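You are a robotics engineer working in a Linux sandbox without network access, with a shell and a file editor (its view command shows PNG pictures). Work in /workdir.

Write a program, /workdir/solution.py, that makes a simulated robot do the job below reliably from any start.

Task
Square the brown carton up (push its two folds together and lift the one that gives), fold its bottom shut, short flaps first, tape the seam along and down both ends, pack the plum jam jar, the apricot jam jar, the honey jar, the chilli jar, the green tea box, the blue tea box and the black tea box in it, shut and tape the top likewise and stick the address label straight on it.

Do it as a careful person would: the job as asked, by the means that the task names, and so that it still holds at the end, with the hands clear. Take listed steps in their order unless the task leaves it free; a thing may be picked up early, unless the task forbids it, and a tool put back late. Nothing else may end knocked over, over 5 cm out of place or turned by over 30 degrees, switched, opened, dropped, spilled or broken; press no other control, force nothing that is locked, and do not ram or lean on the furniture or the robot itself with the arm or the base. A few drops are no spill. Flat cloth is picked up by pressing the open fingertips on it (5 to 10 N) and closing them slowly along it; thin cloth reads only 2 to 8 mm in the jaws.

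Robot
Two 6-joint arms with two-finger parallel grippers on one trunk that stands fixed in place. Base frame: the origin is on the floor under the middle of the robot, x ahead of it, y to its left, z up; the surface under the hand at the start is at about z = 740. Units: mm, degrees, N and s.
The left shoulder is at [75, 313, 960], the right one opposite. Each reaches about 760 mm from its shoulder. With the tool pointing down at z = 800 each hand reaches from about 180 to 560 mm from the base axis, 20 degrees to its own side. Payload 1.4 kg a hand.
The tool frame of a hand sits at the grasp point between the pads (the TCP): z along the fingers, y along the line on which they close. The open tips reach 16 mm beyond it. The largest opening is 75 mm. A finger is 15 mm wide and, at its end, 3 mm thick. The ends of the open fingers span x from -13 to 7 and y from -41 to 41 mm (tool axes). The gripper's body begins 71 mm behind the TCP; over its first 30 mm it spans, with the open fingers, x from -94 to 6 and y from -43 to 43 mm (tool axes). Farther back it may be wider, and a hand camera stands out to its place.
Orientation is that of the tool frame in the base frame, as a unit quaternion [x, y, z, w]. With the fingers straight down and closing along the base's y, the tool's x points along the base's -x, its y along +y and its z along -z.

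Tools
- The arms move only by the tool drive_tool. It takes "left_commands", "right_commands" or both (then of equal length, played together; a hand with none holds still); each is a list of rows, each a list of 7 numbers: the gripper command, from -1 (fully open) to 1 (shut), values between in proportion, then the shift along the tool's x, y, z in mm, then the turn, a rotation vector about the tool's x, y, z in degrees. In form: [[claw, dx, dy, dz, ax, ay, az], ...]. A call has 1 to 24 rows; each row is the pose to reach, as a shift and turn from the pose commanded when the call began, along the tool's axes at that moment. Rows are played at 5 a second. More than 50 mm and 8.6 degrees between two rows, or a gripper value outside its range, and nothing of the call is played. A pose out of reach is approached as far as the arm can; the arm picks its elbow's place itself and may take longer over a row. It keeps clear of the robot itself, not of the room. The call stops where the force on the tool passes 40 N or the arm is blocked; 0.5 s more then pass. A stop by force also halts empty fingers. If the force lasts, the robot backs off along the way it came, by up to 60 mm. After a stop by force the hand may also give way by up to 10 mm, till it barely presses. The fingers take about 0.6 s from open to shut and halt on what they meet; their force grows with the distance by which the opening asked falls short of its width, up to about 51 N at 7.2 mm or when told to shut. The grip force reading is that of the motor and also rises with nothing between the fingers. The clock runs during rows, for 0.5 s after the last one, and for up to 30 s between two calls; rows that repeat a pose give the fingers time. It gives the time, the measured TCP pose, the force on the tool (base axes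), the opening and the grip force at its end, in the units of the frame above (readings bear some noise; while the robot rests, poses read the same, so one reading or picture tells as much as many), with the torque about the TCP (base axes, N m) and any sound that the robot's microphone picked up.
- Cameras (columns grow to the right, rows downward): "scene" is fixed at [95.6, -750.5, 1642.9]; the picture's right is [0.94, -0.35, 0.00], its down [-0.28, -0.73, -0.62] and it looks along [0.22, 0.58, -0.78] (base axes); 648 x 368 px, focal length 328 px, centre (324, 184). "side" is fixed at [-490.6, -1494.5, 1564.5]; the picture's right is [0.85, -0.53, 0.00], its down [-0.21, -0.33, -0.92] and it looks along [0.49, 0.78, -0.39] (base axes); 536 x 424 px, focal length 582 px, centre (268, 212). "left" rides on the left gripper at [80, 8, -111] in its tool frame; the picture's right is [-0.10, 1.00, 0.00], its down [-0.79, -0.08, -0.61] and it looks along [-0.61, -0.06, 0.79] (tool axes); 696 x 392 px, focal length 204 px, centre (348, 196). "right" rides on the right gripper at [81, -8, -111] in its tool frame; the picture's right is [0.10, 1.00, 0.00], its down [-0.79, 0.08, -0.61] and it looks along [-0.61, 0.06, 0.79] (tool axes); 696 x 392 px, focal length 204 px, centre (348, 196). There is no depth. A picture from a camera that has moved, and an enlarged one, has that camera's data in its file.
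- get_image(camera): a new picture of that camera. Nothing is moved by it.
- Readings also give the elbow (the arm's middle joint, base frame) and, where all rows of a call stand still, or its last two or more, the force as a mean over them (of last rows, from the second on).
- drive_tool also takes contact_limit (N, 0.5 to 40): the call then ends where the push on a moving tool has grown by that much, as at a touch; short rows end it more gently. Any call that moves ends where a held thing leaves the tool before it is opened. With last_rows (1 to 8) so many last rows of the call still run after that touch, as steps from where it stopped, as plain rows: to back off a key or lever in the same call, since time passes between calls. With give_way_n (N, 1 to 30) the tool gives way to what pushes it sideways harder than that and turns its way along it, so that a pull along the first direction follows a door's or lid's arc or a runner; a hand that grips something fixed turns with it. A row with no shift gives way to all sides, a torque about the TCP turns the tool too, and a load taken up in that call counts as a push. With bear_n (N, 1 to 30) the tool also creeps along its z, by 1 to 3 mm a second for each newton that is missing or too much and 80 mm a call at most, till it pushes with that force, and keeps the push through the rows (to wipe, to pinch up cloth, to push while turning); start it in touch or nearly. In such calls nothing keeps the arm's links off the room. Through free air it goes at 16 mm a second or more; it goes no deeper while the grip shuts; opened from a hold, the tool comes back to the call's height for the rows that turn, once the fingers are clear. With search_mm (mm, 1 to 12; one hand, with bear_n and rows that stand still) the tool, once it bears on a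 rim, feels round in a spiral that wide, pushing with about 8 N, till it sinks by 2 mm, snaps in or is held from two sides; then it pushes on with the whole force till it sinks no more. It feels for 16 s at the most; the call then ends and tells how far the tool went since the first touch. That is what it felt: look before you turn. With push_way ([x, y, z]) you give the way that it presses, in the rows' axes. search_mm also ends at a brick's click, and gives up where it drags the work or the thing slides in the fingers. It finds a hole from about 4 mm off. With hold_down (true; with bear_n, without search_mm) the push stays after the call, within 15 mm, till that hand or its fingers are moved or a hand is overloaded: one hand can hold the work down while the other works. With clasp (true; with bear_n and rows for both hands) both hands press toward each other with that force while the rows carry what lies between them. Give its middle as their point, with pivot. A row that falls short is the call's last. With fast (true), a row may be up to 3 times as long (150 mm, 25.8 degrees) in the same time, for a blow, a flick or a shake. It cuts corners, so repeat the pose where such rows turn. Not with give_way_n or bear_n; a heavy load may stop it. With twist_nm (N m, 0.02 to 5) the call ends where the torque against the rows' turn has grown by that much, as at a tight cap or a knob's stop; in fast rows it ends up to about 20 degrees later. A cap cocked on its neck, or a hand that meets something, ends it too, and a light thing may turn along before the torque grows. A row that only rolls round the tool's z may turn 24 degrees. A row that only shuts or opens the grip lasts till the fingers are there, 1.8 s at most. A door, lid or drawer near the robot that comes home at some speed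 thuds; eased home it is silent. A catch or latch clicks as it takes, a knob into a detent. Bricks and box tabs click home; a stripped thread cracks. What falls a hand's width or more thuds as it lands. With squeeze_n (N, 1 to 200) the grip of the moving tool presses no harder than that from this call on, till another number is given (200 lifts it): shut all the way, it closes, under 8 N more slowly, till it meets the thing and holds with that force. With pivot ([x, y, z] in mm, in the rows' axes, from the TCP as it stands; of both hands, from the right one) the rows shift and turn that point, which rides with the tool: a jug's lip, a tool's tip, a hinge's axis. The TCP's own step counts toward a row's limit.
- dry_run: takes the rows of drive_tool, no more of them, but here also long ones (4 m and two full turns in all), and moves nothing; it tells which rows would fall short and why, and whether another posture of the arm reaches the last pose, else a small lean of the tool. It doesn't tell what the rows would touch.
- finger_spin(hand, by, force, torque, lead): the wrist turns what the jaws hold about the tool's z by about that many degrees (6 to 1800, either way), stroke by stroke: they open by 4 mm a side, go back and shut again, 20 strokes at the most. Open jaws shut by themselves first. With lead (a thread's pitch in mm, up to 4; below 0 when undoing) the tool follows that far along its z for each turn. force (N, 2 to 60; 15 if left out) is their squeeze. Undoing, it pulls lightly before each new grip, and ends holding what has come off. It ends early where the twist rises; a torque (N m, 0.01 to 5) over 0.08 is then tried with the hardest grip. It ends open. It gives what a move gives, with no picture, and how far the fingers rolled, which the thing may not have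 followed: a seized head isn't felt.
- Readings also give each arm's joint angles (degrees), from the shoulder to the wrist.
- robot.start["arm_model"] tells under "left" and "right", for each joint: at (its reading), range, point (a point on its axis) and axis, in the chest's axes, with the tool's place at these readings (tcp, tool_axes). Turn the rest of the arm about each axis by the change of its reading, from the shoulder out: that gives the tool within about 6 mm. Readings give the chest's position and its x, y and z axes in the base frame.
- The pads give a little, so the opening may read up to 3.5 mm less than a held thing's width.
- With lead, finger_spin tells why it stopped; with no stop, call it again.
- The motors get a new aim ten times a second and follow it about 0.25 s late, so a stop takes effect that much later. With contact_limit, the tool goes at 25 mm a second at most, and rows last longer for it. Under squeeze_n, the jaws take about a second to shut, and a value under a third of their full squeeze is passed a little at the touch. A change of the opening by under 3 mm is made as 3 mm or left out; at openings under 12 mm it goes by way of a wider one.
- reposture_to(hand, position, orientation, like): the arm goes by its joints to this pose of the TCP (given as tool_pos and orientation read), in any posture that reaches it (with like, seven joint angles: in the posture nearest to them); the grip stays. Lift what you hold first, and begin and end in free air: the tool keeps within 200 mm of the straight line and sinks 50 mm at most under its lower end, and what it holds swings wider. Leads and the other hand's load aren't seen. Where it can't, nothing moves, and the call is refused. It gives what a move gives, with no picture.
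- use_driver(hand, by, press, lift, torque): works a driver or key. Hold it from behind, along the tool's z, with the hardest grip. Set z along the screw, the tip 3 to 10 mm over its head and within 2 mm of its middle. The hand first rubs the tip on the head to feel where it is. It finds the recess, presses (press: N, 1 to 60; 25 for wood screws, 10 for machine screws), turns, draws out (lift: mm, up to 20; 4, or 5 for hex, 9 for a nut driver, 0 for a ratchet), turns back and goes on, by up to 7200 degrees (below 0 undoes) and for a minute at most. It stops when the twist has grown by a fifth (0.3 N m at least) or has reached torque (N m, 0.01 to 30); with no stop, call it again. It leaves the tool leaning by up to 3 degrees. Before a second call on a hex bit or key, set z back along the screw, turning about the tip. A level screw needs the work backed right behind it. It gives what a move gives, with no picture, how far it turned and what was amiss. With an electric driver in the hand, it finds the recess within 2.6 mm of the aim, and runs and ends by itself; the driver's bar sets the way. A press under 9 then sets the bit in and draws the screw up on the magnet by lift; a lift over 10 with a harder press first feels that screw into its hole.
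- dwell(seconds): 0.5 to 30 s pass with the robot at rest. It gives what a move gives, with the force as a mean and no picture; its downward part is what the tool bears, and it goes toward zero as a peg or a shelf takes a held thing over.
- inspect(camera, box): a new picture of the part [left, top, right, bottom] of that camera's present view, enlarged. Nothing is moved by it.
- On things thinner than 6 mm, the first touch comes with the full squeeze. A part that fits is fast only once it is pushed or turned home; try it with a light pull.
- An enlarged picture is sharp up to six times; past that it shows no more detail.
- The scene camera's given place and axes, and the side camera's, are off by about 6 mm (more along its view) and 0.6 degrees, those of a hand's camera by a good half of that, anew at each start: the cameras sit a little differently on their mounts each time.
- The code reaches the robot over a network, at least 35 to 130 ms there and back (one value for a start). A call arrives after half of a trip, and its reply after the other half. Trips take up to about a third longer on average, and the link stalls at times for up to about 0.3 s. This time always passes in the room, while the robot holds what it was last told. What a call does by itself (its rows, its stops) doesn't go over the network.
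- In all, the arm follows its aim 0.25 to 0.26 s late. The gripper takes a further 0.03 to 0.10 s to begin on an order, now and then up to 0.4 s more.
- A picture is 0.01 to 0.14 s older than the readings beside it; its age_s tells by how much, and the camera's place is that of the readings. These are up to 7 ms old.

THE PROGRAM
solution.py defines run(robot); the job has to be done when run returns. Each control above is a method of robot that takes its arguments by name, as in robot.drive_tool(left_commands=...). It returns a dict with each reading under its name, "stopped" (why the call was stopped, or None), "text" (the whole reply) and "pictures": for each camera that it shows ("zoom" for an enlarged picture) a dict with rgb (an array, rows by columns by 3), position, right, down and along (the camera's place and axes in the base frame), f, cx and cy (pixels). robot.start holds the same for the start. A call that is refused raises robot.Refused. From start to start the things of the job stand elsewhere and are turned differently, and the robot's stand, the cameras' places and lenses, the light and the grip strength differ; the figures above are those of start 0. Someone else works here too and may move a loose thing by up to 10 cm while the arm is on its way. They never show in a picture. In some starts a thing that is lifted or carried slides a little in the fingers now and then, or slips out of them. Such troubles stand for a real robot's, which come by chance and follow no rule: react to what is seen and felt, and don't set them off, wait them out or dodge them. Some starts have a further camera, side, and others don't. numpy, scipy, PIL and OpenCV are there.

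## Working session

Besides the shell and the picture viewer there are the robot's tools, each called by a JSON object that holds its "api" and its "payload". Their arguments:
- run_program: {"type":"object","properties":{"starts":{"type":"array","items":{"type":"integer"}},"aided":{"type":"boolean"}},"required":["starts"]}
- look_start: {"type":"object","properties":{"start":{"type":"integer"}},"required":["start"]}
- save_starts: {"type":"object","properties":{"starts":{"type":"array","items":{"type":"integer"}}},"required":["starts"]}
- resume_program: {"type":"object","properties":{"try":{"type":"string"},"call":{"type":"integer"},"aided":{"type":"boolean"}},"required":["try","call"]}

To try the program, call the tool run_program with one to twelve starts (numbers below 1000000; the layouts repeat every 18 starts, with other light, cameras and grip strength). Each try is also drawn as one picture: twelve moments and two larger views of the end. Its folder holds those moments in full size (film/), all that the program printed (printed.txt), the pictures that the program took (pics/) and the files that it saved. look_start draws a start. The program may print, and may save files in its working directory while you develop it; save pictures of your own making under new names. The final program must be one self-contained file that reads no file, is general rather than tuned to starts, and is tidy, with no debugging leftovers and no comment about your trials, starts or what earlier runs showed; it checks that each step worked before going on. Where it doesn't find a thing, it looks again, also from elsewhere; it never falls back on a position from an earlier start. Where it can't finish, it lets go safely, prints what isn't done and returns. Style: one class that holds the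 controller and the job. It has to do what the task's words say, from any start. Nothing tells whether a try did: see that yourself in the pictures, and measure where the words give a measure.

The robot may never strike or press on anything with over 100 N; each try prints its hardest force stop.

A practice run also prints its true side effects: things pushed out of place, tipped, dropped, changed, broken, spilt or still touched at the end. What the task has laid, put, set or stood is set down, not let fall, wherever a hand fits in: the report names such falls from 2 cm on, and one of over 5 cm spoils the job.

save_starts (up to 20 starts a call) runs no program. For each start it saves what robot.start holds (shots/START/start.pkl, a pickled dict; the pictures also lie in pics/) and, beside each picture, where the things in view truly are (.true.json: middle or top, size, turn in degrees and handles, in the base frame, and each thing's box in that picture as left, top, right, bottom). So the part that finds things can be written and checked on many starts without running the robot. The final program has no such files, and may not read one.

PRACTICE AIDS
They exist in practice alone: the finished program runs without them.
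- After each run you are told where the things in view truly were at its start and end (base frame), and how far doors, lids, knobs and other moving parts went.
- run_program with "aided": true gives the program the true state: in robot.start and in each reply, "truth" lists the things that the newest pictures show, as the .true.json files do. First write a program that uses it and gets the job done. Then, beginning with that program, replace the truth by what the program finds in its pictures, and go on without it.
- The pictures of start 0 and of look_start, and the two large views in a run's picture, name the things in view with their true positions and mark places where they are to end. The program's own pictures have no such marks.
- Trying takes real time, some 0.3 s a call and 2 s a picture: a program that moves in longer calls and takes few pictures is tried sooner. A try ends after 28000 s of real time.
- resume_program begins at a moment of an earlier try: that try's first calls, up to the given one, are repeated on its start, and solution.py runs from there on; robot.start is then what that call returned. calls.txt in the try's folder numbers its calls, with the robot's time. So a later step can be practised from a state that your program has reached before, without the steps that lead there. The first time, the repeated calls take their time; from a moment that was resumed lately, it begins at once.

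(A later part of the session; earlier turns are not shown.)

```bash
cd /workdir; mkdir -p tools view; cat > tools/summ.py <<'E'
import pickle,json,glob
for i in range(18):
    s=pickle.load(open(f'shots/{i}/start.pkl','rb'))
    T={}
    for f in glob.glob(f'shots/{i}/pics/*.true.json'):
        for t in json.load(open(f))['things']: T[t['name']]=t
    print('==',i,s['left_tool_pos'],s['right_tool_pos'],s['chest position'],s['chest axes'][0], {c:(p['rgb'].shape[:2],round(p['f']),list(map(int,p['position']))) for c,p in s['pictures'].items() if c in('scene','side')}, s['pictures']['left']['f'], s['pictures']['left']['rgb'].shape)
    for n,t in T.items():
        if 'flap' in n or 'wall' in n: continue
        print('   ',n,t.get('centre',t.get('top')),t.get('size'),t.get('yaw'))
E
python3 tools/summ.py
```

```text
== 0 [242.6, 487.4, 1026.1] [266.5, -51.3, 1001.5] [0.1, 0.0, 959.9] [1.0, 0.0, 0.0] {'scene': ((368, 648), 328, [95, -750, 1642]), 'side': ((424, 536), 582, [-490, -1494, 1564])} 204.2 (392, 696, 3)
    brown carton [340.0, -42.0, 742.0] [240.0, 101.0, 4.0] -74.0
    plum jam jar [339.0, 149.0, 771.0] [46.0, 46.0, 62.0] -44.0
    brown carton inside [297.0, -54.0, 828.0] [228.0, 158.0] -74.0
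    apricot jam jar [302.0, 310.0, 771.0] [46.0, 46.0, 62.0] 149.0
    honey jar [528.0, 221.0, 771.0] [46.0, 46.0, 62.0] 53.0
    chilli jar [422.0, 285.0, 771.0] [46.0, 46.0, 62.0] -81.0
    green tea box [441.0, 155.0, 774.0] [52.0, 40.0, 68.0] -108.0
    blue tea box [619.0, 256.0, 774.0] [52.0, 40.0, 68.0] 93.0
    black tea box [574.0, 5.0, 774.0] [52.0, 40.0, 68.0] -152.0
    address label [339.0, -590.0, 815.0] [76.0, 114.0, 0.0] -91.0
== 1 [288.6, 335.5, 979.7] [270.5, 4.1, 980.8] [0.0, -0.0, 960.0] [1.0, 0.0, 0.0] {'scene': ((368, 648), 506, [463, 1810, 2279]), 'side': ((424, 536), 582, [-193, 1214, 1271])} 204.2 (392, 696, 3)
    plum jam jar [213.0, 329.0, 771.0] [46.0, 46.0, 62.0] -35.0
    brown carton inside [318.0, 170.0, 828.0] [228.0, 158.0] -90.0
    apricot jam jar [521.0, 484.0, 771.0] [46.0, 46.0, 62.0] 170.0
    honey jar [236.0, 524.0, 771.0] [46.0, 46.0, 62.0] -123.0
    chilli jar [415.0, 521.0, 771.0] [46.0, 46.0, 62.0] 153.0
    green tea box [472.0, 347.0, 774.0] [52.0, 40.0, 68.0] -115.0
    blue tea box [248.0, 419.0, 774.0] [52.0, 40.0, 68.0] 156.0
    black tea box [352.0, 324.0, 774.0] [52.0, 40.0, 68.0] 82.0
    address label [413.0, -355.0, 815.0] [76.0, 114.0, 0.0] -90.0
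== 2 [274.8, 287.6, 1024.5] [269.5, 34.5, 979.9] [0.1, -0.0, 959.9] [1.0, 0.0, 0.0] {'scene': ((368, 648), 506, [-77, -1165, 2071]), 'side': ((424, 536), 466, [153, 948, 1123])} 204.2 (392, 696, 3)
    brown carton [463.0, 120.0, 742.0] [240.0, 101.0, 4.0] -90.0
    plum jam jar [420.0, 466.0, 771.0] [46.0, 46.0, 62.0] -136.0
    brown carton inside [418.0, 120.0, 828.0] [228.0, 158.0] -90.0
    apricot jam jar [299.0, 348.0, 771.0] [46.0, 46.0, 62.0] 68.0
    honey jar [637.0, 310.0, 771.0] [46.0, 46.0, 62.0] -25.0
    chilli jar [461.0, 327.0, 771.0] [46.0, 46.0, 62.0] 172.0
    green tea box [546.0, 477.0, 774.0] [52.0, 40.0, 68.0] -180.0
    blue tea box [309.0, 432.0, 774.0] [52.0, 40.0, 68.0] -3.0
    black tea box [541.0, 305.0, 774.0] [52.0, 40.0, 68.0] 89.0
    address label [513.0, -405.0, 815.0] [76.0, 114.0, 0.0] -90.0
== 3 [208.6, 516.8, 980.6] [298.7, -397.8, 977.5] [0.1, -0.0, 960.0] [1.0, 0.0004, 0.0] {'scene': ((368, 648), 506, [146, 624, 1672]), 'side': ((424, 536), 582, [-82, -1236, 1164])} 204.2 (392, 696, 3)
    brown carton [433.0, 60.0, 742.0] [240.0, 101.0, 4.0] -69.0
    plum jam jar [577.0, 293.0, 771.0] [46.0, 46.0, 62.0] -9.0
    brown carton inside [391.0, 44.0, 828.0] [228.0, 158.0] -69.0
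    apricot jam jar [367.0, 268.0, 771.0] [46.0, 46.0, 62.0] -163.0
    honey jar [648.0, 29.0, 771.0] [46.0, 46.0, 62.0] -112.0
    chilli jar [445.0, 300.0, 771.0] [46.0, 46.0, 62.0] 47.0
    green tea box [702.0, 288.0, 774.0] [52.0, 40.0, 68.0] 160.0
    blue tea box [409.0, 435.0, 774.0] [52.0, 40.0, 68.0] -131.0
    black tea box [600.0, 420.0, 774.0] [52.0, 40.0, 68.0] -43.0
    address label [502.0, -470.0, 815.0] [76.0, 114.0, 0.0] -82.0
    label feeder [528.0, -467.0, 777.0] [120.0, 118.0, 75.0] -82.0
    red tape gun [495.0, -274.0, 769.0] [307.0, 125.0, 58.0] -10.0
    yellow t-shirt [468.0, 693.0, 777.0] None None
    washing basket [478.0, 690.0, 780.0] [300.0, 215.0, 80.0] 0.0
== 4 [264.2, 290.0, 978.8] [269.8, -21.2, 980.3] [-0.1, -0.1, 960.1] [1.0, 0.0, 0.0] {'scene': ((368, 648), 453, [728, -1027, 1799]), 'side': ((424, 536), 582, [-117, 1177, 1480])} 204.2 (392, 696, 3)
    brown carton [352.0, 57.0, 742.0] [240.0, 101.0, 4.0] -67.0
    plum jam jar [350.0, 286.0, 771.0] [46.0, 46.0, 62.0] -109.0
    brown carton inside [311.0, 40.0, 828.0] [228.0, 158.0] -67.0
    apricot jam jar [279.0, 425.0, 771.0] [46.0, 46.0, 62.0] -159.0
    honey jar [551.0, 308.0, 771.0] [46.0, 46.0, 62.0] 141.0
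    chilli jar [605.0, 229.0, 771.0] [46.0, 46.0, 62.0] -18.0
    green tea box [582.0, 391.0, 774.0] [52.0, 40.0, 68.0] -6.0
    blue tea box [441.0, 355.0, 774.0] [52.0, 40.0, 68.0] -159.0
    black tea box [454.0, 469.0, 774.0] [52.0, 40.0, 68.0] -180.0
    address label [575.0, -469.0, 815.0] [76.0, 114.0, 0.0] -109.0
== 5 [317.5, 459.3, 980.0] [266.2, 39.2, 981.2] [-0.1, 0.1, 960.4] [1.0, 0.0, 0.0] {'scene': ((368, 648), 450, [520, -1015, 1798]), 'side': ((424, 536), 582, [-52, -849, 1198])} 204.2 (392, 696, 3)
    brown carton [422.0, 103.0, 742.0] [240.0, 101.0, 4.0] -85.0
    plum jam jar [363.0, 280.0, 771.0] [46.0, 46.0, 62.0] -54.0
    brown carton inside [378.0, 100.0, 828.0] [228.0, 158.0] -85.0
    apricot jam jar [374.0, 532.0, 771.0] [46.0, 46.0, 62.0] -110.0
    honey jar [360.0, 376.0, 771.0] [46.0, 46.0, 62.0] 129.0
    chilli jar [446.0, 463.0, 771.0] [46.0, 46.0, 62.0] 93.0
    green tea box [550.0, 292.0, 774.0] [52.0, 40.0, 68.0] -44.0
    blue tea box [444.0, 362.0, 774.0] [52.0, 40.0, 68.0] 90.0
    black tea box [555.0, 452.0, 774.0] [52.0, 40.0, 68.0] -94.0
    address label [466.0, -423.0, 815.0] [76.0, 114.0, 0.0] -110.0
== 6 [323.2, 229.3, 979.4] [316.4, -107.4, 979.9] [-0.1, -0.2, 960.1] [1.0, 0.0004, 0.0] {'scene': ((368, 648), 399, [648, 475, 1625]), 'side': ((424, 536), 582, [107, -1347, 1394])} 204.2 (392, 696, 3)
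    brown carton [402.0, -50.0, 742.0] [240.0, 101.0, 4.0] -75.0
    plum jam jar [447.0, 350.0, 771.0] [46.0, 46.0, 62.0] -53.0
    brown carton inside [359.0, -62.0, 828.0] [228.0, 158.0] -75.0
    apricot jam jar [338.0, 151.0, 771.0] [46.0, 46.0, 62.0] -28.0
    honey jar [434.0, 145.0, 771.0] [46.0, 46.0, 62.0] 171.0
    chilli jar [620.0, 211.0, 771.0] [46.0, 46.0, 62.0] 113.0
    green tea box [277.0, 284.0, 774.0] [52.0, 40.0, 68.0] -137.0
    blue tea box [560.0, 71.0, 774.0] [52.0, 40.0, 68.0] 40.0
    black tea box [411.0, 245.0, 774.0] [52.0, 40.0, 68.0] 14.0
    address label [400.0, -599.0, 815.0] [76.0, 114.0, 0.0] -92.0
== 7 [284.1, 276.5, 979.0] [269.2, -1.1, 981.3] [-0.2, 0.0, 960.0] [1.0, 0.0, 0.0] {'scene': ((368, 648), 310, [516, -745, 1580]), 'side': ((424, 536), 582, [21, -914, 1111])} 204.2 (392, 696, 3)
    brown carton [406.0, 73.0, 742.0] [240.0, 101.0, 4.0] -84.0
    plum jam jar [402.0, 344.0, 771.0] [46.0, 46.0, 62.0] 80.0
    brown carton inside [361.0, 69.0, 828.0] [228.0, 158.0] -84.0
    apricot jam jar [382.0, 265.0, 771.0] [46.0, 46.0, 62.0] 22.0
    honey jar [503.0, 375.0, 771.0] [46.0, 46.0, 62.0] 83.0
    chilli jar [545.0, 247.0, 771.0] [46.0, 46.0, 62.0] 113.0
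    green tea box [468.0, 256.0, 774.0] [52.0, 40.0, 68.0] 6.0
    blue tea box [669.0, 217.0, 774.0] [52.0, 40.0, 68.0] -124.0
    black tea box [648.0, 313.0, 774.0] [52.0, 40.0, 68.0] 52.0
    address label [443.0, -494.0, 815.0] [76.0, 114.0, 0.0] -55.0
== 8 [222.5, 502.6, 1015.6] [267.2, -32.0, 980.4] [0.0, 0.0, 959.9] [1.0, 0.0, 0.0] {'scene': ((368, 648), 506, [26, -1141, 1690]), 'side': ((424, 536), 582, [-14, -1715, 1433])} 204.2 (392, 696, 3)
    brown carton [460.0, 5.0, 742.0] [240.0, 101.0, 4.0] -79.0
    plum jam jar [401.0, 357.0, 771.0] [46.0, 46.0, 62.0] -159.0
    brown carton inside [417.0, -3.0, 828.0] [228.0, 158.0] -79.0
    apricot jam jar [406.0, 225.0, 771.0] [46.0, 46.0, 62.0] -8.0
    honey jar [493.0, 258.0, 771.0] [46.0, 46.0, 62.0] 65.0
    chilli jar [735.0, 208.0, 771.0] [46.0, 46.0, 62.0] 67.0
    green tea box [531.0, 401.0, 774.0] [52.0, 40.0, 68.0] -26.0
    blue tea box [565.0, 302.0, 774.0] [52.0, 40.0, 68.0] -83.0
    black tea box [633.0, 183.0, 774.0] [52.0, 40.0, 68.0] -123.0
    address label [558.0, -545.0, 815.0] [76.0, 114.0, 0.0] -124.0
== 9 [336.5, 261.1, 1017.9] [268.3, -39.5, 982.8] [-0.1, 0.2, 960.0] [1.0, 0.0, 0.0] {'scene': ((368, 648), 450, [617, 778, 1473]), 'side': ((424, 536), 541, [250, -996, 1099])} 204.2 (392, 696, 3)
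    brown carton [394.0, 58.0, 742.0] [240.0, 101.0, 4.0] -81.0
    plum jam jar [442.0, 315.0, 771.0] [46.0, 46.0, 62.0] -98.0
    brown carton inside [350.0, 51.0, 828.0] [228.0, 158.0] -81.0
    apricot jam jar [352.0, 262.0, 771.0] [46.0, 46.0, 62.0] 178.0
    honey jar [725.0, 286.0, 771.0] [46.0, 46.0, 62.0] -7.0
    chilli jar [485.0, 451.0, 771.0] [46.0, 46.0, 62.0] -124.0
    green tea box [629.0, 154.0, 774.0] [52.0, 40.0, 68.0] -4.0
    blue tea box [588.0, 372.0, 774.0] [52.0, 40.0, 68.0] 74.0
    black tea box [351.0, 364.0, 774.0] [52.0, 40.0, 68.0] 4.0
    address label [540.0, -483.0, 815.0] [76.0, 114.0, 0.0] -63.0
== 10 [249.5, 306.4, 979.9] [269.2, 26.7, 980.0] [-0.2, -0.0, 960.1] [1.0, 0.0, 0.0] {'scene': ((368, 648), 305, [561, -690, 1638]), 'side': ((424, 536), 582, [183, -903, 1227])} 204.2 (392, 696, 3)
    plum jam jar [373.0, 320.0, 771.0] [46.0, 46.0, 62.0] -142.0
    brown carton inside [449.0, 139.0, 828.0] [228.0, 158.0] -104.0
    apricot jam jar [401.0, 516.0, 771.0] [46.0, 46.0, 62.0] -115.0
    honey jar [674.0, 235.0, 771.0] [46.0, 46.0, 62.0] -27.0
    chilli jar [374.0, 409.0, 771.0] [46.0, 46.0, 62.0] -65.0
    green tea box [749.0, 303.0, 774.0] [52.0, 40.0, 68.0] -2.0
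    blue tea box [610.0, 432.0, 774.0] [52.0, 40.0, 68.0] 28.0
    black tea box [471.0, 311.0, 774.0] [52.0, 40.0, 68.0] 103.0
    address label [561.0, -427.0, 815.0] [76.0, 114.0, 0.0] -99.0
== 11 [275.8, 358.7, 1027.6] [268.5, 19.7, 980.9] [-0.0, -0.0, 960.0] [1.0, 0.0, 0.0] {'scene': ((368, 648), 506, [493, 1113, 1603]), 'side': ((424, 536), 569, [-35, 884, 1128])} 204.2 (392, 696, 3)
    brown carton [363.0, 70.0, 742.0] [240.0, 101.0, 4.0] -90.0
    plum jam jar [265.0, 231.0, 771.0] [46.0, 46.0, 62.0] 84.0
    brown carton inside [318.0, 70.0, 828.0] [228.0, 158.0] -90.0
    apricot jam jar [247.0, 410.0, 771.0] [46.0, 46.0, 62.0] -60.0
    honey jar [244.0, 335.0, 771.0] [46.0, 46.0, 62.0] 79.0
    chilli jar [457.0, 430.0, 771.0] [46.0, 46.0, 62.0] -53.0
    green tea box [403.0, 331.0, 774.0] [52.0, 40.0, 68.0] 124.0
    blue tea box [482.0, 348.0, 774.0] [52.0, 40.0, 68.0] 44.0
    black tea box [575.0, 246.0, 774.0] [52.0, 40.0, 68.0] 152.0
    address label [413.0, -455.0, 815.0] [76.0, 114.0, 0.0] -90.0
== 12 [291.3, 267.9, 979.5] [271.1, -27.8, 981.1] [-0.0, -0.0, 960.0] [1.0, 0.0, 0.0] {'scene': ((368, 648), 371, [654, -486, 1723]), 'side': ((424, 536), 582, [-139, -1266, 1351])} 204.2 (392, 696, 3)
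    brown carton [376.0, 16.0, 742.0] [240.0, 101.0, 4.0] -85.0
    plum jam jar [199.0, 187.0, 771.0] [46.0, 46.0, 62.0] -71.0
    brown carton inside [332.0, 12.0, 828.0] [228.0, 158.0] -85.0
    apricot jam jar [191.0, 31.0, 771.0] [46.0, 46.0, 62.0] 66.0
    honey jar [370.0, 303.0, 771.0] [46.0, 46.0, 62.0] 33.0
    chilli jar [470.0, 205.0, 771.0] [46.0, 46.0, 62.0] -46.0
    green tea box [375.0, 422.0, 774.0] [52.0, 40.0, 68.0] -20.0
    blue tea box [248.0, 299.0, 774.0] [52.0, 40.0, 68.0] 145.0
    black tea box [298.0, 209.0, 774.0] [52.0, 40.0, 68.0] -153.0
    address label [369.0, -512.0, 815.0] [76.0, 114.0, 0.0] -110.0
== 13 [195.0, 517.2, 976.8] [270.0, -29.4, 980.1] [-0.1, -0.1, 960.1] [1.0, 0.0004, 0.0] {'scene': ((368, 648), 445, [186, 782, 1535]), 'side': ((424, 536), 582, [-156, -1079, 1355])} 204.2 (392, 696, 3)
    brown carton [463.0, 120.0, 742.0] [240.0, 101.0, 4.0] -90.0
    plum jam jar [370.0, 307.0, 771.0] [46.0, 46.0, 62.0] 166.0
    brown carton inside [418.0, 120.0, 828.0] [228.0, 158.0] -90.0
    apricot jam jar [459.0, 485.0, 771.0] [46.0, 46.0, 62.0] -27.0
    honey jar [683.0, 284.0, 771.0] [46.0, 46.0, 62.0] -160.0
    chilli jar [640.0, 175.0, 771.0] [46.0, 46.0, 62.0] 151.0
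    green tea box [649.0, 94.0, 774.0] [52.0, 40.0, 68.0] 85.0
    blue tea box [625.0, 387.0, 774.0] [52.0, 40.0, 68.0] -177.0
    black tea box [533.0, 327.0, 774.0] [52.0, 40.0, 68.0] 30.0
    address label [513.0, -405.0, 815.0] [76.0, 114.0, 0.0] -90.0
== 14 [192.0, 520.9, 978.3] [271.7, 10.8, 979.9] [-0.1, 0.1, 960.1] [1.0, 0.0, 0.0] {'scene': ((368, 648), 431, [218, 764, 1552]), 'side': ((424, 536), 548, [231, -915, 1087])} 204.2 (392, 696, 3)
    plum jam jar [390.0, 351.0, 771.0] [46.0, 46.0, 62.0] -69.0
    brown carton inside [468.0, 120.0, 828.0] [228.0, 158.0] -90.0
    apricot jam jar [368.0, 451.0, 771.0] [46.0, 46.0, 62.0] 99.0
    honey jar [540.0, 272.0, 771.0] [46.0, 46.0, 62.0] -94.0
    chilli jar [695.0, 157.0, 771.0] [46.0, 46.0, 62.0] -34.0
    green tea box [752.0, 257.0, 774.0] [52.0, 40.0, 68.0] -130.0
    blue tea box [489.0, 421.0, 774.0] [52.0, 40.0, 68.0] -45.0
    black tea box [679.0, 366.0, 774.0] [52.0, 40.0, 68.0] -71.0
    address label [563.0, -405.0, 815.0] [76.0, 114.0, 0.0] -90.0
== 15 [292.6, 301.8, 979.8] [270.1, -26.3, 982.1] [0.2, 0.0, 960.0] [1.0, 0.0, 0.0] {'scene': ((368, 648), 506, [107, -973, 1782]), 'side': ((424, 536), 582, [-32, -1252, 1121])} 204.2 (392, 696, 3)
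    brown carton [463.0, 70.0, 742.0] [240.0, 101.0, 4.0] -90.0
    plum jam jar [343.0, 237.0, 771.0] [46.0, 46.0, 62.0] -158.0
    brown carton inside [418.0, 70.0, 828.0] [228.0, 158.0] -90.0
    apricot jam jar [340.0, 377.0, 771.0] [46.0, 46.0, 62.0] 73.0
    honey jar [478.0, 342.0, 771.0] [46.0, 46.0, 62.0] -95.0
    chilli jar [429.0, 412.0, 771.0] [46.0, 46.0, 62.0] 163.0
    green tea box [541.0, 331.0, 774.0] [52.0, 40.0, 68.0] 80.0
    blue tea box [631.0, 294.0, 774.0] [52.0, 40.0, 68.0] 121.0
    black tea box [644.0, 83.0, 774.0] [52.0, 40.0, 68.0] -38.0
    address label [513.0, -455.0, 815.0] [76.0, 114.0, 0.0] -90.0
== 16 [322.5, 393.2, 979.4] [267.4, 43.4, 980.3] [0.1, -0.1, 959.8] [1.0, 0.0, 0.0] {'scene': ((368, 648), 308, [597, -655, 1593]), 'side': ((424, 536), 543, [136, 954, 1274])} 204.2 (392, 696, 3)
    brown carton [364.0, 111.0, 742.0] [240.0, 101.0, 4.0] -71.0
    plum jam jar [413.0, 388.0, 771.0] [46.0, 46.0, 62.0] -83.0
    brown carton inside [321.0, 97.0, 828.0] [228.0, 158.0] -71.0
    apricot jam jar [387.0, 463.0, 771.0] [46.0, 46.0, 62.0] 174.0
    honey jar [369.0, 288.0, 771.0] [46.0, 46.0, 62.0] -71.0
    chilli jar [287.0, 365.0, 771.0] [46.0, 46.0, 62.0] -35.0
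    green tea box [517.0, 362.0, 774.0] [52.0, 40.0, 68.0] -115.0
    blue tea box [582.0, 191.0, 774.0] [52.0, 40.0, 68.0] 72.0
    black tea box [451.0, 553.0, 774.0] [52.0, 40.0, 68.0] -121.0
    address label [421.0, -445.0, 815.0] [76.0, 114.0, 0.0] -94.0
== 17 [291.1, 267.5, 979.6] [268.8, -43.1, 982.9] [-0.0, 0.0, 960.2] [1.0, 0.0, 0.0] {'scene': ((368, 648), 393, [675, 437, 1684]), 'side': ((424, 536), 546, [227, 833, 1270])} 204.2 (392, 696, 3)
    brown carton [487.0, 93.0, 742.0] [240.0, 101.0, 4.0] -103.0
    plum jam jar [324.0, 286.0, 771.0] [46.0, 46.0, 62.0] -38.0
    brown carton inside [443.0, 103.0, 828.0] [228.0, 158.0] -103.0
    apricot jam jar [441.0, 319.0, 771.0] [46.0, 46.0, 62.0] -25.0
    honey jar [424.0, 409.0, 771.0] [46.0, 46.0, 62.0] -131.0
    chilli jar [590.0, 366.0, 771.0] [46.0, 46.0, 62.0] -31.0
    green tea box [292.0, 94.0, 774.0] [52.0, 40.0, 68.0] -91.0
    blue tea box [547.0, 285.0, 774.0] [52.0, 40.0, 68.0] -168.0
    black tea box [677.0, 331.0, 774.0] [52.0, 40.0, 68.0] -37.0
    address label [444.0, -462.0, 815.0] [76.0, 114.0, 0.0] -93.0
```

```bash
cd /workdir; cat > tools/mont.py <<'E'
import sys
from PIL import Image, ImageDraw
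def mont(files,out,cols=3,scale=1.0,labels=None):
    ims=[Image.open(f).convert('RGB') if isinstance(f,str) else f for f in files]
    w=max(i.width for i in ims);h=max(i.height for i in ims)
    w=int(w*scale);h=int(h*scale)
    rows=(len(ims)+cols-1)//cols
    M=Image.new('RGB',(w*cols,h*rows))
    d=ImageDraw.Draw(M)
    for k,i in enumerate(ims):
        s=min(w/i.width,h/i.height)
        M.paste(i.resize((int(i.width*s),int(i.height*s)),Image.LANCZOS),((k%cols)*w,(k//cols)*h))
        lab=labels[k] if labels else (files[k][-34:] if isinstance(files[k],str) else str(k))
        d.text(((k%cols)*w+3,(k//cols)*h+3),lab,fill=(255,255,0))
    M.save(out)
if __name__=='__main__':
    mont(sys.argv[4:],sys.argv[1],int(sys.argv[2]),float(sys.argv[3]))
E
python3 tools/mont.py view/a.png 3 1 shots/{0,1,2,3,4,5,6,7,8}/pics/000_scene.png; python3 tools/mont.py view/b.png 3 1 shots/{9,10,11,12,13,14,15,16,17}/pics/000_scene.png
```

```text
(no output)
```

View /workdir/view/a.png

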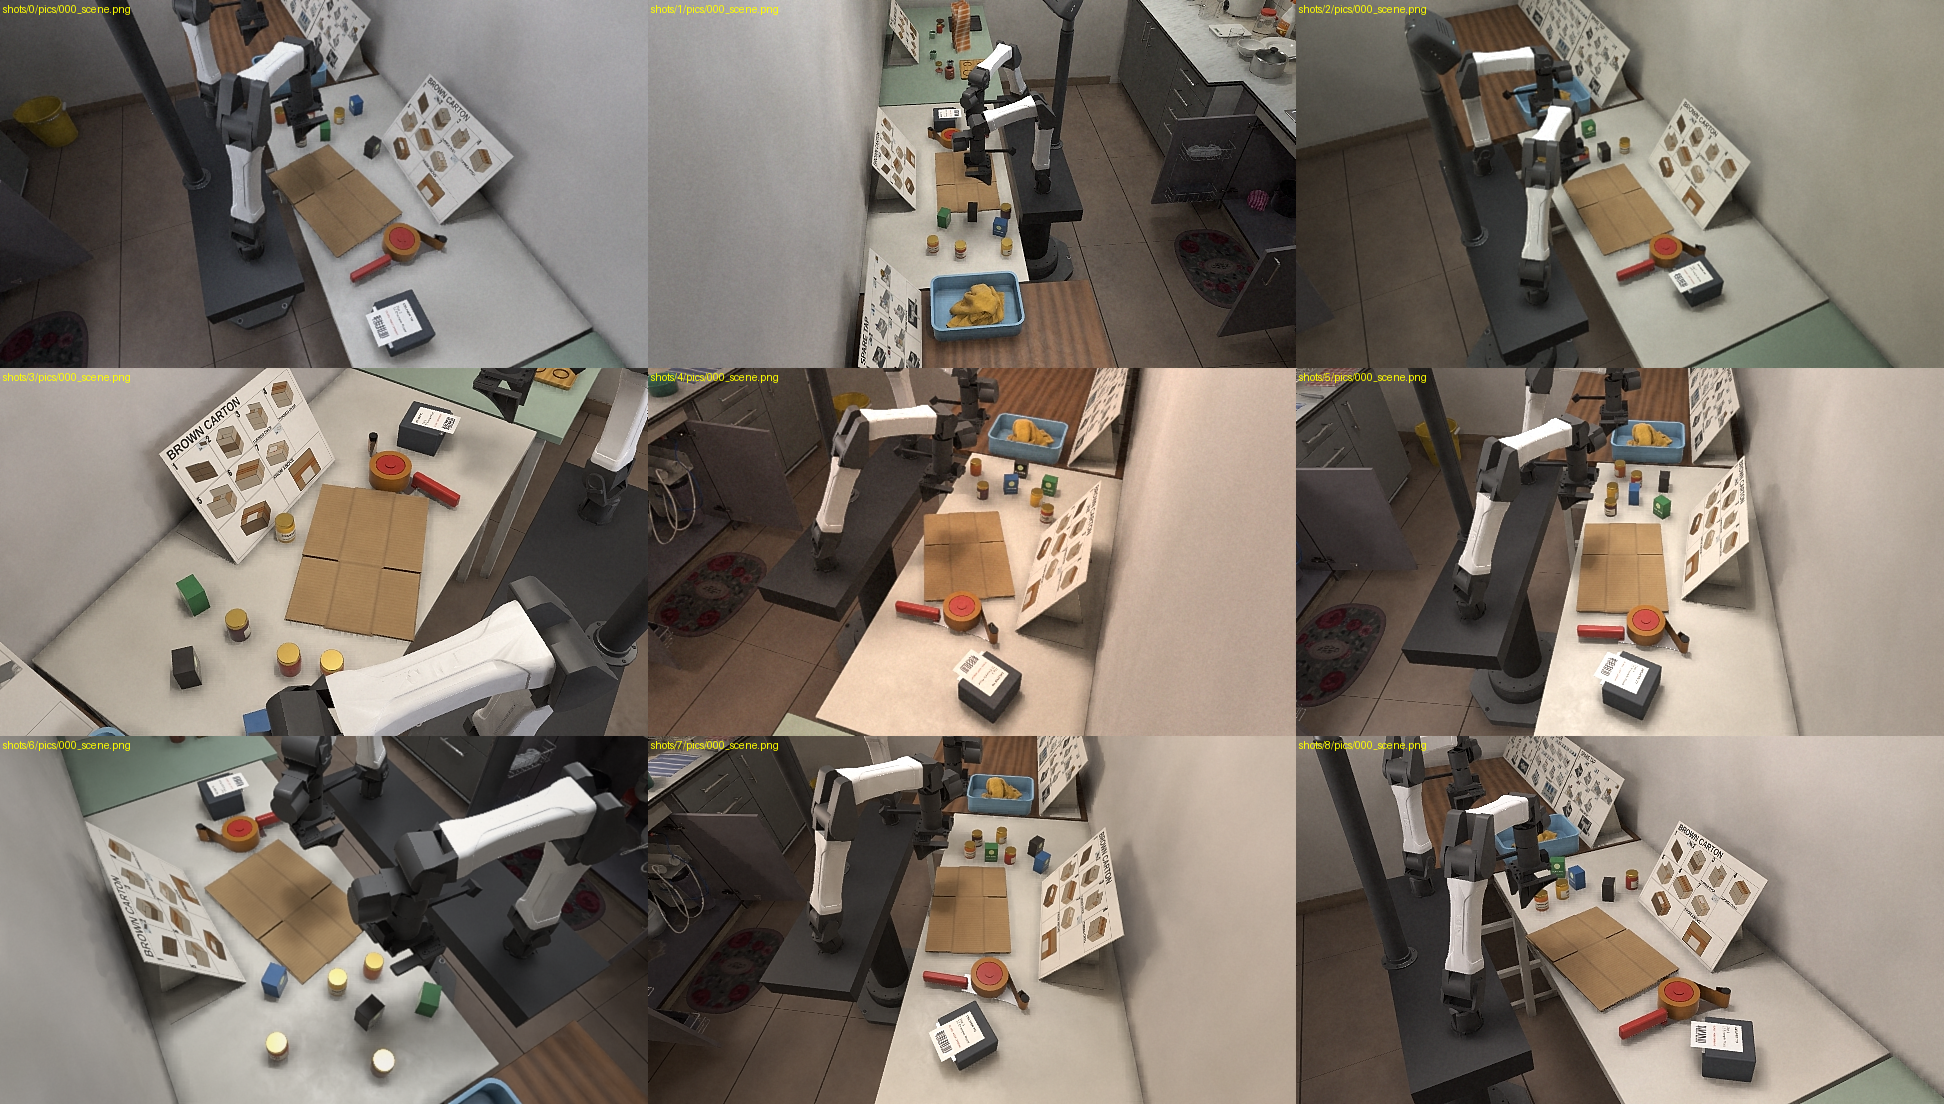

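View /workdir/view/b.png

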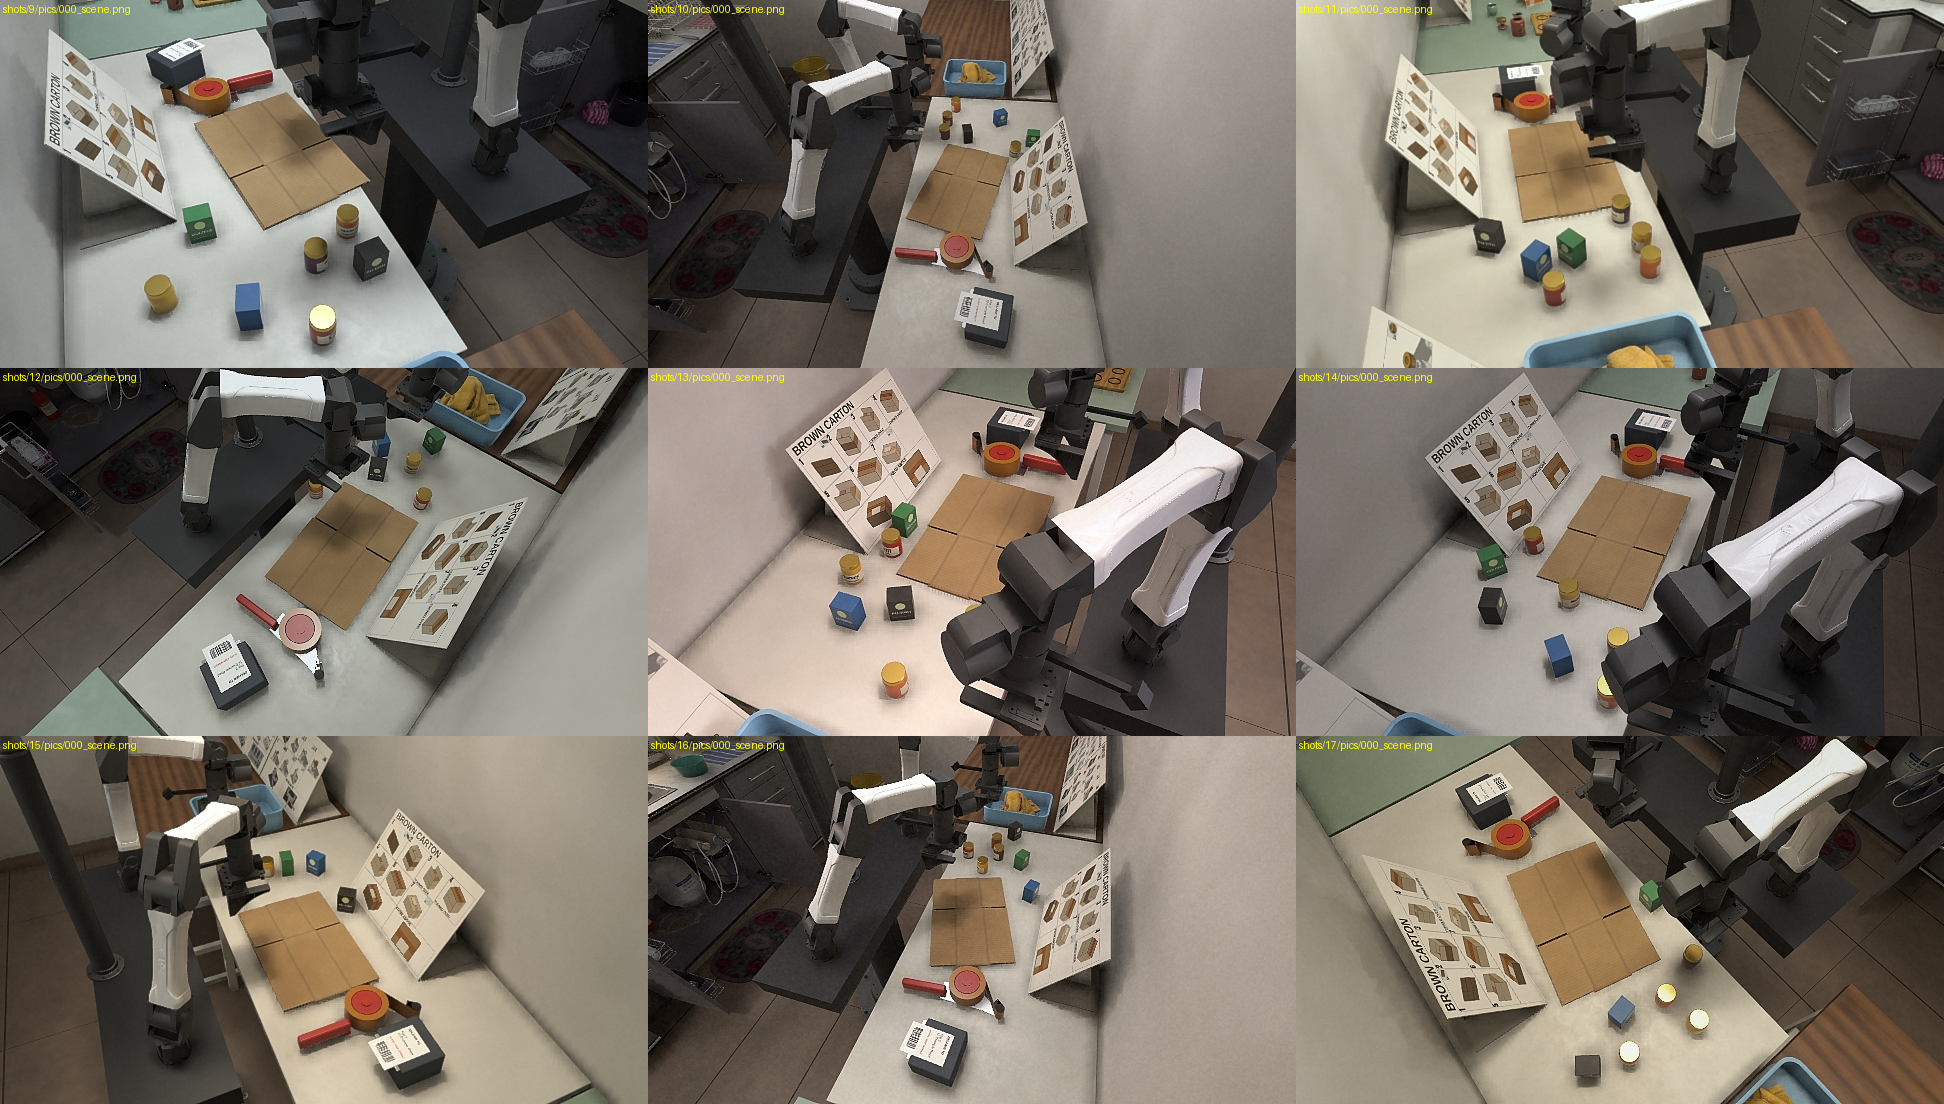

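```bash
cd /workdir; cat > solution.py <<'E'
import numpy as np
from PIL import Image
def run(robot):
    print([m for m in dir(robot) if not m.startswith('_')])
    print(robot.start.get('truth'))
    for k,box in enumerate([[150,0,370,200],[170,20,280,120],[230,0,340,100],[190,90,300,200],[250,50,360,150],[355,55,470,145],[390,20,470,95],[280,105,440,285]]):
        r=robot.inspect(camera='scene',box=box)
        print(r['text'], r['pictures']['zoom']['rgb'].shape, {a:b for a,b in r['pictures']['zoom'].items() if a!='rgb'})
E
```

```text
(no output)
```

{"api": "run_program", "payload": {"starts": [3], "aided": true}}

```text
start 3: the program ran to its end; ended at 1 s after 8 calls; force stops 0; side effects: none; picture: runs/002_start3/film.png
truly, at the start (base frame, mm): brown carton middle [433.0, 60.0, 742.0], turned -69.0 degrees; plum jam jar middle [577.0, 293.0, 771.0], turned -9.0 degrees; brown carton inside top [391.0, 44.0, 828.0], turned -69.0 degrees; apricot jam jar middle [367.0, 268.0, 771.0], turned -163.0 degrees; honey jar middle [648.0, 29.0, 771.0], turned -112.0 degrees; chilli jar middle [445.0, 300.0, 771.0], turned 47.0 degrees; green tea box middle [702.0, 288.0, 774.0], turned 160.0 degrees; blue tea box middle [409.0, 435.0, 774.0], turned -131.0 degrees; black tea box middle [600.0, 420.0, 774.0], turned -43.0 degrees; address label middle [502.0, -470.0, 815.0], turned -82.0 degrees; label feeder middle [528.0, -467.0, 777.0], turned -82.0 degrees; red tape gun middle [495.0, -274.0, 769.0], turned -10.0 degrees; brown carton right bottom flap middle [424.0, -163.0, 745.0], turned to -0.0 degrees (shut 90.0, open 0.0); brown carton back bottom flap middle [408.0, -132.0, 752.0], turned to 0.0 degrees (shut 90.0, open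 0.0); yellow t-shirt middle [468.0, 693.0, 777.0], its own corners (two of the hem, then the upper outer ends) [[473.0, 614.0, 746.0], [465.0, 686.0, 746.0], [567.0, 742.0, 746.0], [391.0, 638.0, 746.0]], the middle of its top edge [491.0, 777.0, 750.0], 21% lying open; washing basket middle [478.0, 690.0, 780.0], turned 0.0 degrees
truly, at the end (base frame, mm): brown carton middle [433.0, 60.0, 742.0], turned -69.0 degrees; plum jam jar middle [577.0, 293.0, 771.0], turned -9.0 degrees; brown carton inside top [391.0, 44.0, 828.0], turned -69.0 degrees; apricot jam jar middle [367.0, 268.0, 771.0], turned -163.0 degrees; honey jar middle [648.0, 29.0, 771.0], turned -112.0 degrees; chilli jar middle [445.0, 300.0, 771.0], turned 47.0 degrees; green tea box middle [702.0, 288.0, 774.0], turned 160.0 degrees; blue tea box middle [409.0, 435.0, 774.0], turned -131.0 degrees; black tea box middle [600.0, 420.0, 774.0], turned -43.0 degrees; address label middle [502.0, -470.0, 815.0], turned -82.0 degrees; label feeder middle [528.0, -467.0, 777.0], turned -82.0 degrees; red tape gun middle [495.0, -274.0, 769.0], turned -10.0 degrees; brown carton right bottom flap middle [424.0, -163.0, 745.0], turned to -0.0 degrees (shut 90.0, open 0.0); brown carton back bottom flap middle [408.0, -132.0, 752.0], turned to 0.0 degrees (shut 90.0, open 0.0); yellow t-shirt middle [468.0, 693.0, 777.0], its own corners (two of the hem, then the upper outer ends) [[473.0, 614.0, 746.0], [465.0, 686.0, 746.0], [567.0, 742.0, 746.0], [391.0, 638.0, 746.0]], the middle of its top edge [491.0, 777.0, 750.0], 21% lying open; washing basket middle [478.0, 690.0, 780.0], turned 0.0 degrees
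truly, parts that move: brown carton right bottom flap turns from 90 (shut) to 0 (open) degrees: -0 at the start, -0 to -0 on the way, -0 at the end; brown carton back bottom flap turns from 90 (shut) to 0 (open) degrees: 0 at the start, 0 to 0 on the way, 0 at the end
ame': 'washing basket', 'centre': [478.0, 690.0, 780.0], 'size': [300.0, 215.0, 80.0], 'yaw': 0.0, 'tilt': 0, 'foot_top_z': [740.0, 820.0]}]
1.84 times; it has an f, cx and cy of its own (368, 648, 3) {'position': array([ 146.1,  624.4, 1672.5]), 'right': array([-0.8342, -0.5515,  0.    ]), 'down': array([-0.4339,  0.6563, -0.6172]), 'along': array([ 0.3404, -0.5148, -0.7868]), 'f': 930.2, 'cx': 441.8, 'cy': 338.6, 'age_s': 0.068}
3.68 times; it has an f, cx and cy of its own (368, 648, 3) {'position': array([ 146.1,  624.4, 1672.5]), 'right': array([-0.8342, -0.5515,  0.    ]), 'down': array([-0.4339,  0.6563, -0.6172]), 'along': array([ 0.3404, -0.5148, -0.7868]), 'f': 1860.4, 'cx': 688.3, 'cy': 603.5, 'age_s': 0.071}
3.68 times; it has an f, cx and cy of its own (368, 648, 3) {'position': array([ 146.1,  624.4, 1672.5]), 'right': array([-0.8342, -0.5515,  0.    ]), 'down': array([-0.4339,  0.6563, -0.6172]), 'along': array([ 0.3404, -0.5148, -0.7868]), 'f': 1860.4, 'cx': 467.5, 'cy': 677.1, 'age_s': 0.065}
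3.35 times; it has an f, cx and cy of its own (368, 648, 3) {'position': array([ 146.1,  624.4, 1672.5]), 'right': array([-0.8342, -0.5515,  0.    ]), 'down': array([-0.4339,  0.6563, -0.6172]), 'along': array([ 0.3404, -0.5148, -0.7868]), 'f': 1691.2, 'cx': 588.3, 'cy': 314.5, 'age_s': 0.091}
3.68 times; it has an f, cx and cy of its own (368, 648, 3) {'position': array([ 146.1,  624.4, 1672.5]), 'right': array([-0.8342, -0.5515,  0.    ]), 'down': array([-0.4339,  0.6563, -0.6172]), 'along': array([ 0.3404, -0.5148, -0.7868]), 'f': 1860.4, 'cx': 393.9, 'cy': 493.1, 'age_s': 0.074}
4.09 times; it has an f, cx and cy of its own (368, 648, 3) {'position': array([ 146.1,  624.4, 1672.5]), 'right': array([-0.8342, -0.5515,  0.    ]), 'down': array([-0.4339,  0.6563, -0.6172]), 'along': array([ 0.3404, -0.5148, -0.7868]), 'f': 2067.1, 'cx': -37.9, 'cy': 527.5, 'age_s': 0.077}
4.91 times; it has an f, cx and cy of its own (368, 648, 3) {'position': array([ 146.1,  624.4, 1672.5]), 'right': array([-0.8342, -0.5515,  0.    ]), 'down': array([-0.4339,  0.6563, -0.6172]), 'along': array([ 0.3404, -0.5148, -0.7868]), 'f': 2480.5, 'cx': -196.1, 'cy': 804.7, 'age_s': 0.08}
2.04 times; it has an f, cx and cy of its own (368, 648, 3) {'position': array([ 146.1,  624.4, 1672.5]), 'right': array([-0.8342, -0.5515,  0.    ]), 'down': array([-0.4339,  0.6563, -0.6172]), 'along': array([ 0.3404, -0.5148, -0.7868]), 'f': 1033.5, 'cx': 250.4, 'cy': 161.5, 'age_s': 0.063}
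```

```bash
cd /workdir; ls runs/002_start3 runs/002_start3/*; cat runs/002_start3/printed.txt | head -c 5000; cat runs/002_start3/calls.txt;  python3 tools/mont.py view/a.png 2 1.5 $(ls runs/002_start3/pics/*zoom*.png | head -8| tail -7 | head -4); python3 tools/mont.py view/b.png 2 1.5 $(ls runs/002_start3/pics/*zoom*.png | tail -3)  $(ls runs/002_start3/pics/*zoom*.png | head -1)
```

```text
runs/002_start3/calls.txt
runs/002_start3/film.png
runs/002_start3/printed.txt
runs/002_start3/solution.py

runs/002_start3:
calls.txt
film
film.png
pics
printed.txt
solution.py

runs/002_start3/film:
00_0s.png
01_0s.png
02_0s.png
03_0s.png
04_0s.png
05_0s.png
06_1s.png
07_1s.png
08_1s.png
09_1s.png
10_1s.png
11_1s.png

runs/002_start3/pics:
000_left.json
000_left.png
000_right.json
000_right.png
000_scene.json
000_scene.png
000_side.json
000_side.png
001_zoom.json
001_zoom.png
002_zoom.json
002_zoom.png
003_zoom.json
003_zoom.png
004_zoom.json
004_zoom.png
005_zoom.json
005_zoom.png
006_zoom.json
006_zoom.png
007_zoom.json
007_zoom.png
008_zoom.json
008_zoom.png
['Refused', 'start']
[{'name': 'brown carton', 'centre': [433.0, 60.0, 742.0], 'size': [240.0, 101.0, 4.0], 'yaw': -69.0, 'tilt': 0, 'foot_top_z': [740.0, 743.0]}, {'name': 'plum jam jar', 'centre': [577.0, 293.0, 771.0], 'size': [46.0, 46.0, 62.0], 'yaw': -9.0, 'tilt': 0, 'foot_top_z': [740.0, 802.0]}, {'name': 'brown carton inside', 'top': [391.0, 44.0, 828.0], 'size': [228.0, 158.0], 'yaw': -69.0}, {'name': 'apricot jam jar', 'centre': [367.0, 268.0, 771.0], 'size': [46.0, 46.0, 62.0], 'yaw': -163.0, 'tilt': 0, 'foot_top_z': [740.0, 802.0]}, {'name': 'honey jar', 'centre': [648.0, 29.0, 771.0], 'size': [46.0, 46.0, 62.0], 'yaw': -112.0, 'tilt': 0, 'foot_top_z': [740.0, 802.0]}, {'name': 'chilli jar', 'centre': [445.0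, 300.0, 771.0], 'size': [46.0, 46.0, 62.0], 'yaw': 47.0, 'tilt': 0, 'foot_top_z': [740.0, 802.0]}, {'name': 'green tea box', 'centre': [702.0, 288.0, 774.0], 'size': [52.0, 40.0, 68.0], 'yaw': 160.0, 'tilt': 0, 'foot_top_z': [740.0, 808.0]}, {'name': 'blue tea box', 'centre': [409.0, 435.0, 774.0], 'size': [52.0, 40.0, 68.0], 'yaw': -131.0, 'tilt': 0, 'foot_top_z': [740.0, 808.0]}, {'name': 'black tea box', 'centre': [600.0, 420.0, 774.0], 'size': [52.0, 40.0, 68.0], 'yaw': -43.0, 'tilt': 0, 'foot_top_z': [740.0, 808.0]}, {'name': 'address label', 'centre': [502.0, -470.0, 815.0], 'size': [76.0, 114.0, 0.0], 'yaw': -82.0, 'tilt': 0, 'foot_top_z': [814.0, 816.0]}, {'name': 'label feeder', 'centre': [528.0, -467.0, 777.0], 'size': [120.0, 118.0, 75.0], 'yaw': -82.0, 'tilt': 0, 'foot_top_z': [740.0, 815.0]}, {'name': 'red tape gun', 'centre': [495.0, -274.0, 769.0], 'size': [307.0, 125.0, 58.0], 'yaw': -10.0, 'tilt': 0, 'foot_top_z': [740.0, 798.0], 'handles': [[399.0, -276.0, 769.0]]}, {'name': 'brown carton right bottom flap', 'centre': [424.0, -163.0, 745.0], 'handles': [[382.0, -151.0, 744.0]], 'moves': 'turns', 'axis': [-0.37, 0.93, -0.03], 'pivot': [464.0, -147.0, 745.0], 'now': -0.0, 'shut_open': [90.0, 0.0]}, {'name': 'brown carton back bottom flap', 'centre': [408.0, -132.0, 752.0], 'handles': [[390.0, -181.0, 752.0]], 'moves': 'turns', 'axis': [0.37, -0.93, 0.0], 'pivot': [448.0, -116.0, 752.0], 'now': 0.0, 'shut_open': [90.0, 0.0]}, {'name': 'yellow t-shirt', 'centre': [468.0, 693.0, 777.0], 'corners': [[369.0, 622.0, 748.0], [418.0, 592.0, 749.0], [586.0, 741.0, 753.0], [513.0, 792.0, 747.0]], 'top_z': 856.0, 'own_corners': [[473.0, 614.0, 746.0], [465.0, 686.0, 746.0], [567.0, 742.0, 746.0], [391.0, 638.0, 746.0]], 'lies_open': 0.21, 'neck': [491.0, 777.0, 750.0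]}, {'name': 'washing basket', 'centre': [478.0, 690.0, 780.0], 'size': [300.0, 215.0, 80.0], 'yaw': 0.0, 'tilt': 0, 'foot_top_z': [740.0, 820.0]}]
1.84 times; it has an f, cx and cy of its own (368, 648, 3) {'position': array([ 146.1,  624.4, 1672.5]), 'right': array([-0.8342, -0.5515,  0.    ]), 'down': array([-0.4339,  0.6563, -0.6172]), 'along': array([ 0.3404, -0.5148, -0.7868]), 'f': 930.2, 'cx': 441.8, 'cy': 338.6, 'age_s': 0.068}
3.68 times; it has an f, cx and cy of its own (368, 648, 3) {'position': array([ 146.1,  624.4, 1672.5]), 'right': array([-0.8342, -0.5515,  0.    ]), 'down': array([-0.4339,  0.6563, -0.6172]), 'along': array([ 0.3404, -0.5148, -0.7868]), 'f': 1860.4, 'cx': 688.3, 'cy': 603.5, 'age_s': 0.071}
3.68 times; it has an f, cx and cy of its own (368, 648, 3) {'position': array([ 146.1,  624.4, 1672.5]), 'right': array([-0.8342, -0.5515,  0.    ]), 'down': array([-0.4339,  0.6563, -0.6172]), 'along': array([ 0.3404, -0.5148, -0.7868]), 'f': 1860.4, 'cx': 467.5, 'cy': 677.1, 'age_s': 0.065}
3.35 times; it has an f, cx and cy of its own (368, 648, 3) {'position': array([ 146.1,  624.4, 1672.5]), 'right': array([-0.8342, -0.5515,  0.    ]), 'down': array([-0.4339,  0.6563, -0.6172]), 'along': array([ 0.3404, -0.5148, -0.7868]), 'f': 1691.2, 'cx': 588.3, 'cy': 314.5, 'age_s': 0.091}
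3.68 times; it has an f, cx and cy of its own (368, 648, 3) {'position': array([ 146.1,  624.4, 1672.5]), 'right': array([-0.8342, -0.5515,  0.    ]), 'down': array([-0.4339,  0.6563, -0.6172]), 'along': array([ 0.3404, -0.5148, -0.7868]), 'f': 1860.4, 'cx': 393.9, 'cy': 493.1, 'age_s': 0.074}
4.09 times; it has an f, cx and cy of its own (368, 648, 3) {'position': array([ 146.1,  624.4, 1672.5]), 'right': array([-0.8342, -0.5515,  0.    ]), 'down': array([-0.4339,  0.6563, -0.6172]), 'along': array([ 0.3404, -0.5148, -0.7868]), 'f': 2067.1, 'cx': -37.9, 'cy': 527.5, 'age_s': 0.077}
4.91 times; it has an f, cx and cy of its own (368, 648, 3) {'position': array([ 146.1,  624.4, 1672.5]), 'right': array([-0.8342, -0.5515,  0.    ]), 'down': array([-0.4339,  0.6563, -0.6172]), 'along': array([ 0.3404, -0.5148, -0.7868]), 'f': 2480.5, 'cx': -196.1, 'cy': 804.7, 'age_s': 0.08}
2.04 times; it has an f, cx and cy of its own (368, 648, 3) {'position': array([ 146.1,  624.4, 1672.5]), 'right': array([-0.8342, -0.5515,  0.    ]), 'down': array([-0.4339,  0.6563, -0.6172]), 'along': array([ 0.3404, -0.5148, -0.7868]), 'f': 1033.5, 'cx1 0.0 s inspect
2 0.1 s inspect
3 0.2 s inspect
4 0.2 s inspect
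5 0.3 s inspect
6 0.3 s inspect
7 0.4 s inspect
8 0.5 s inspect
```

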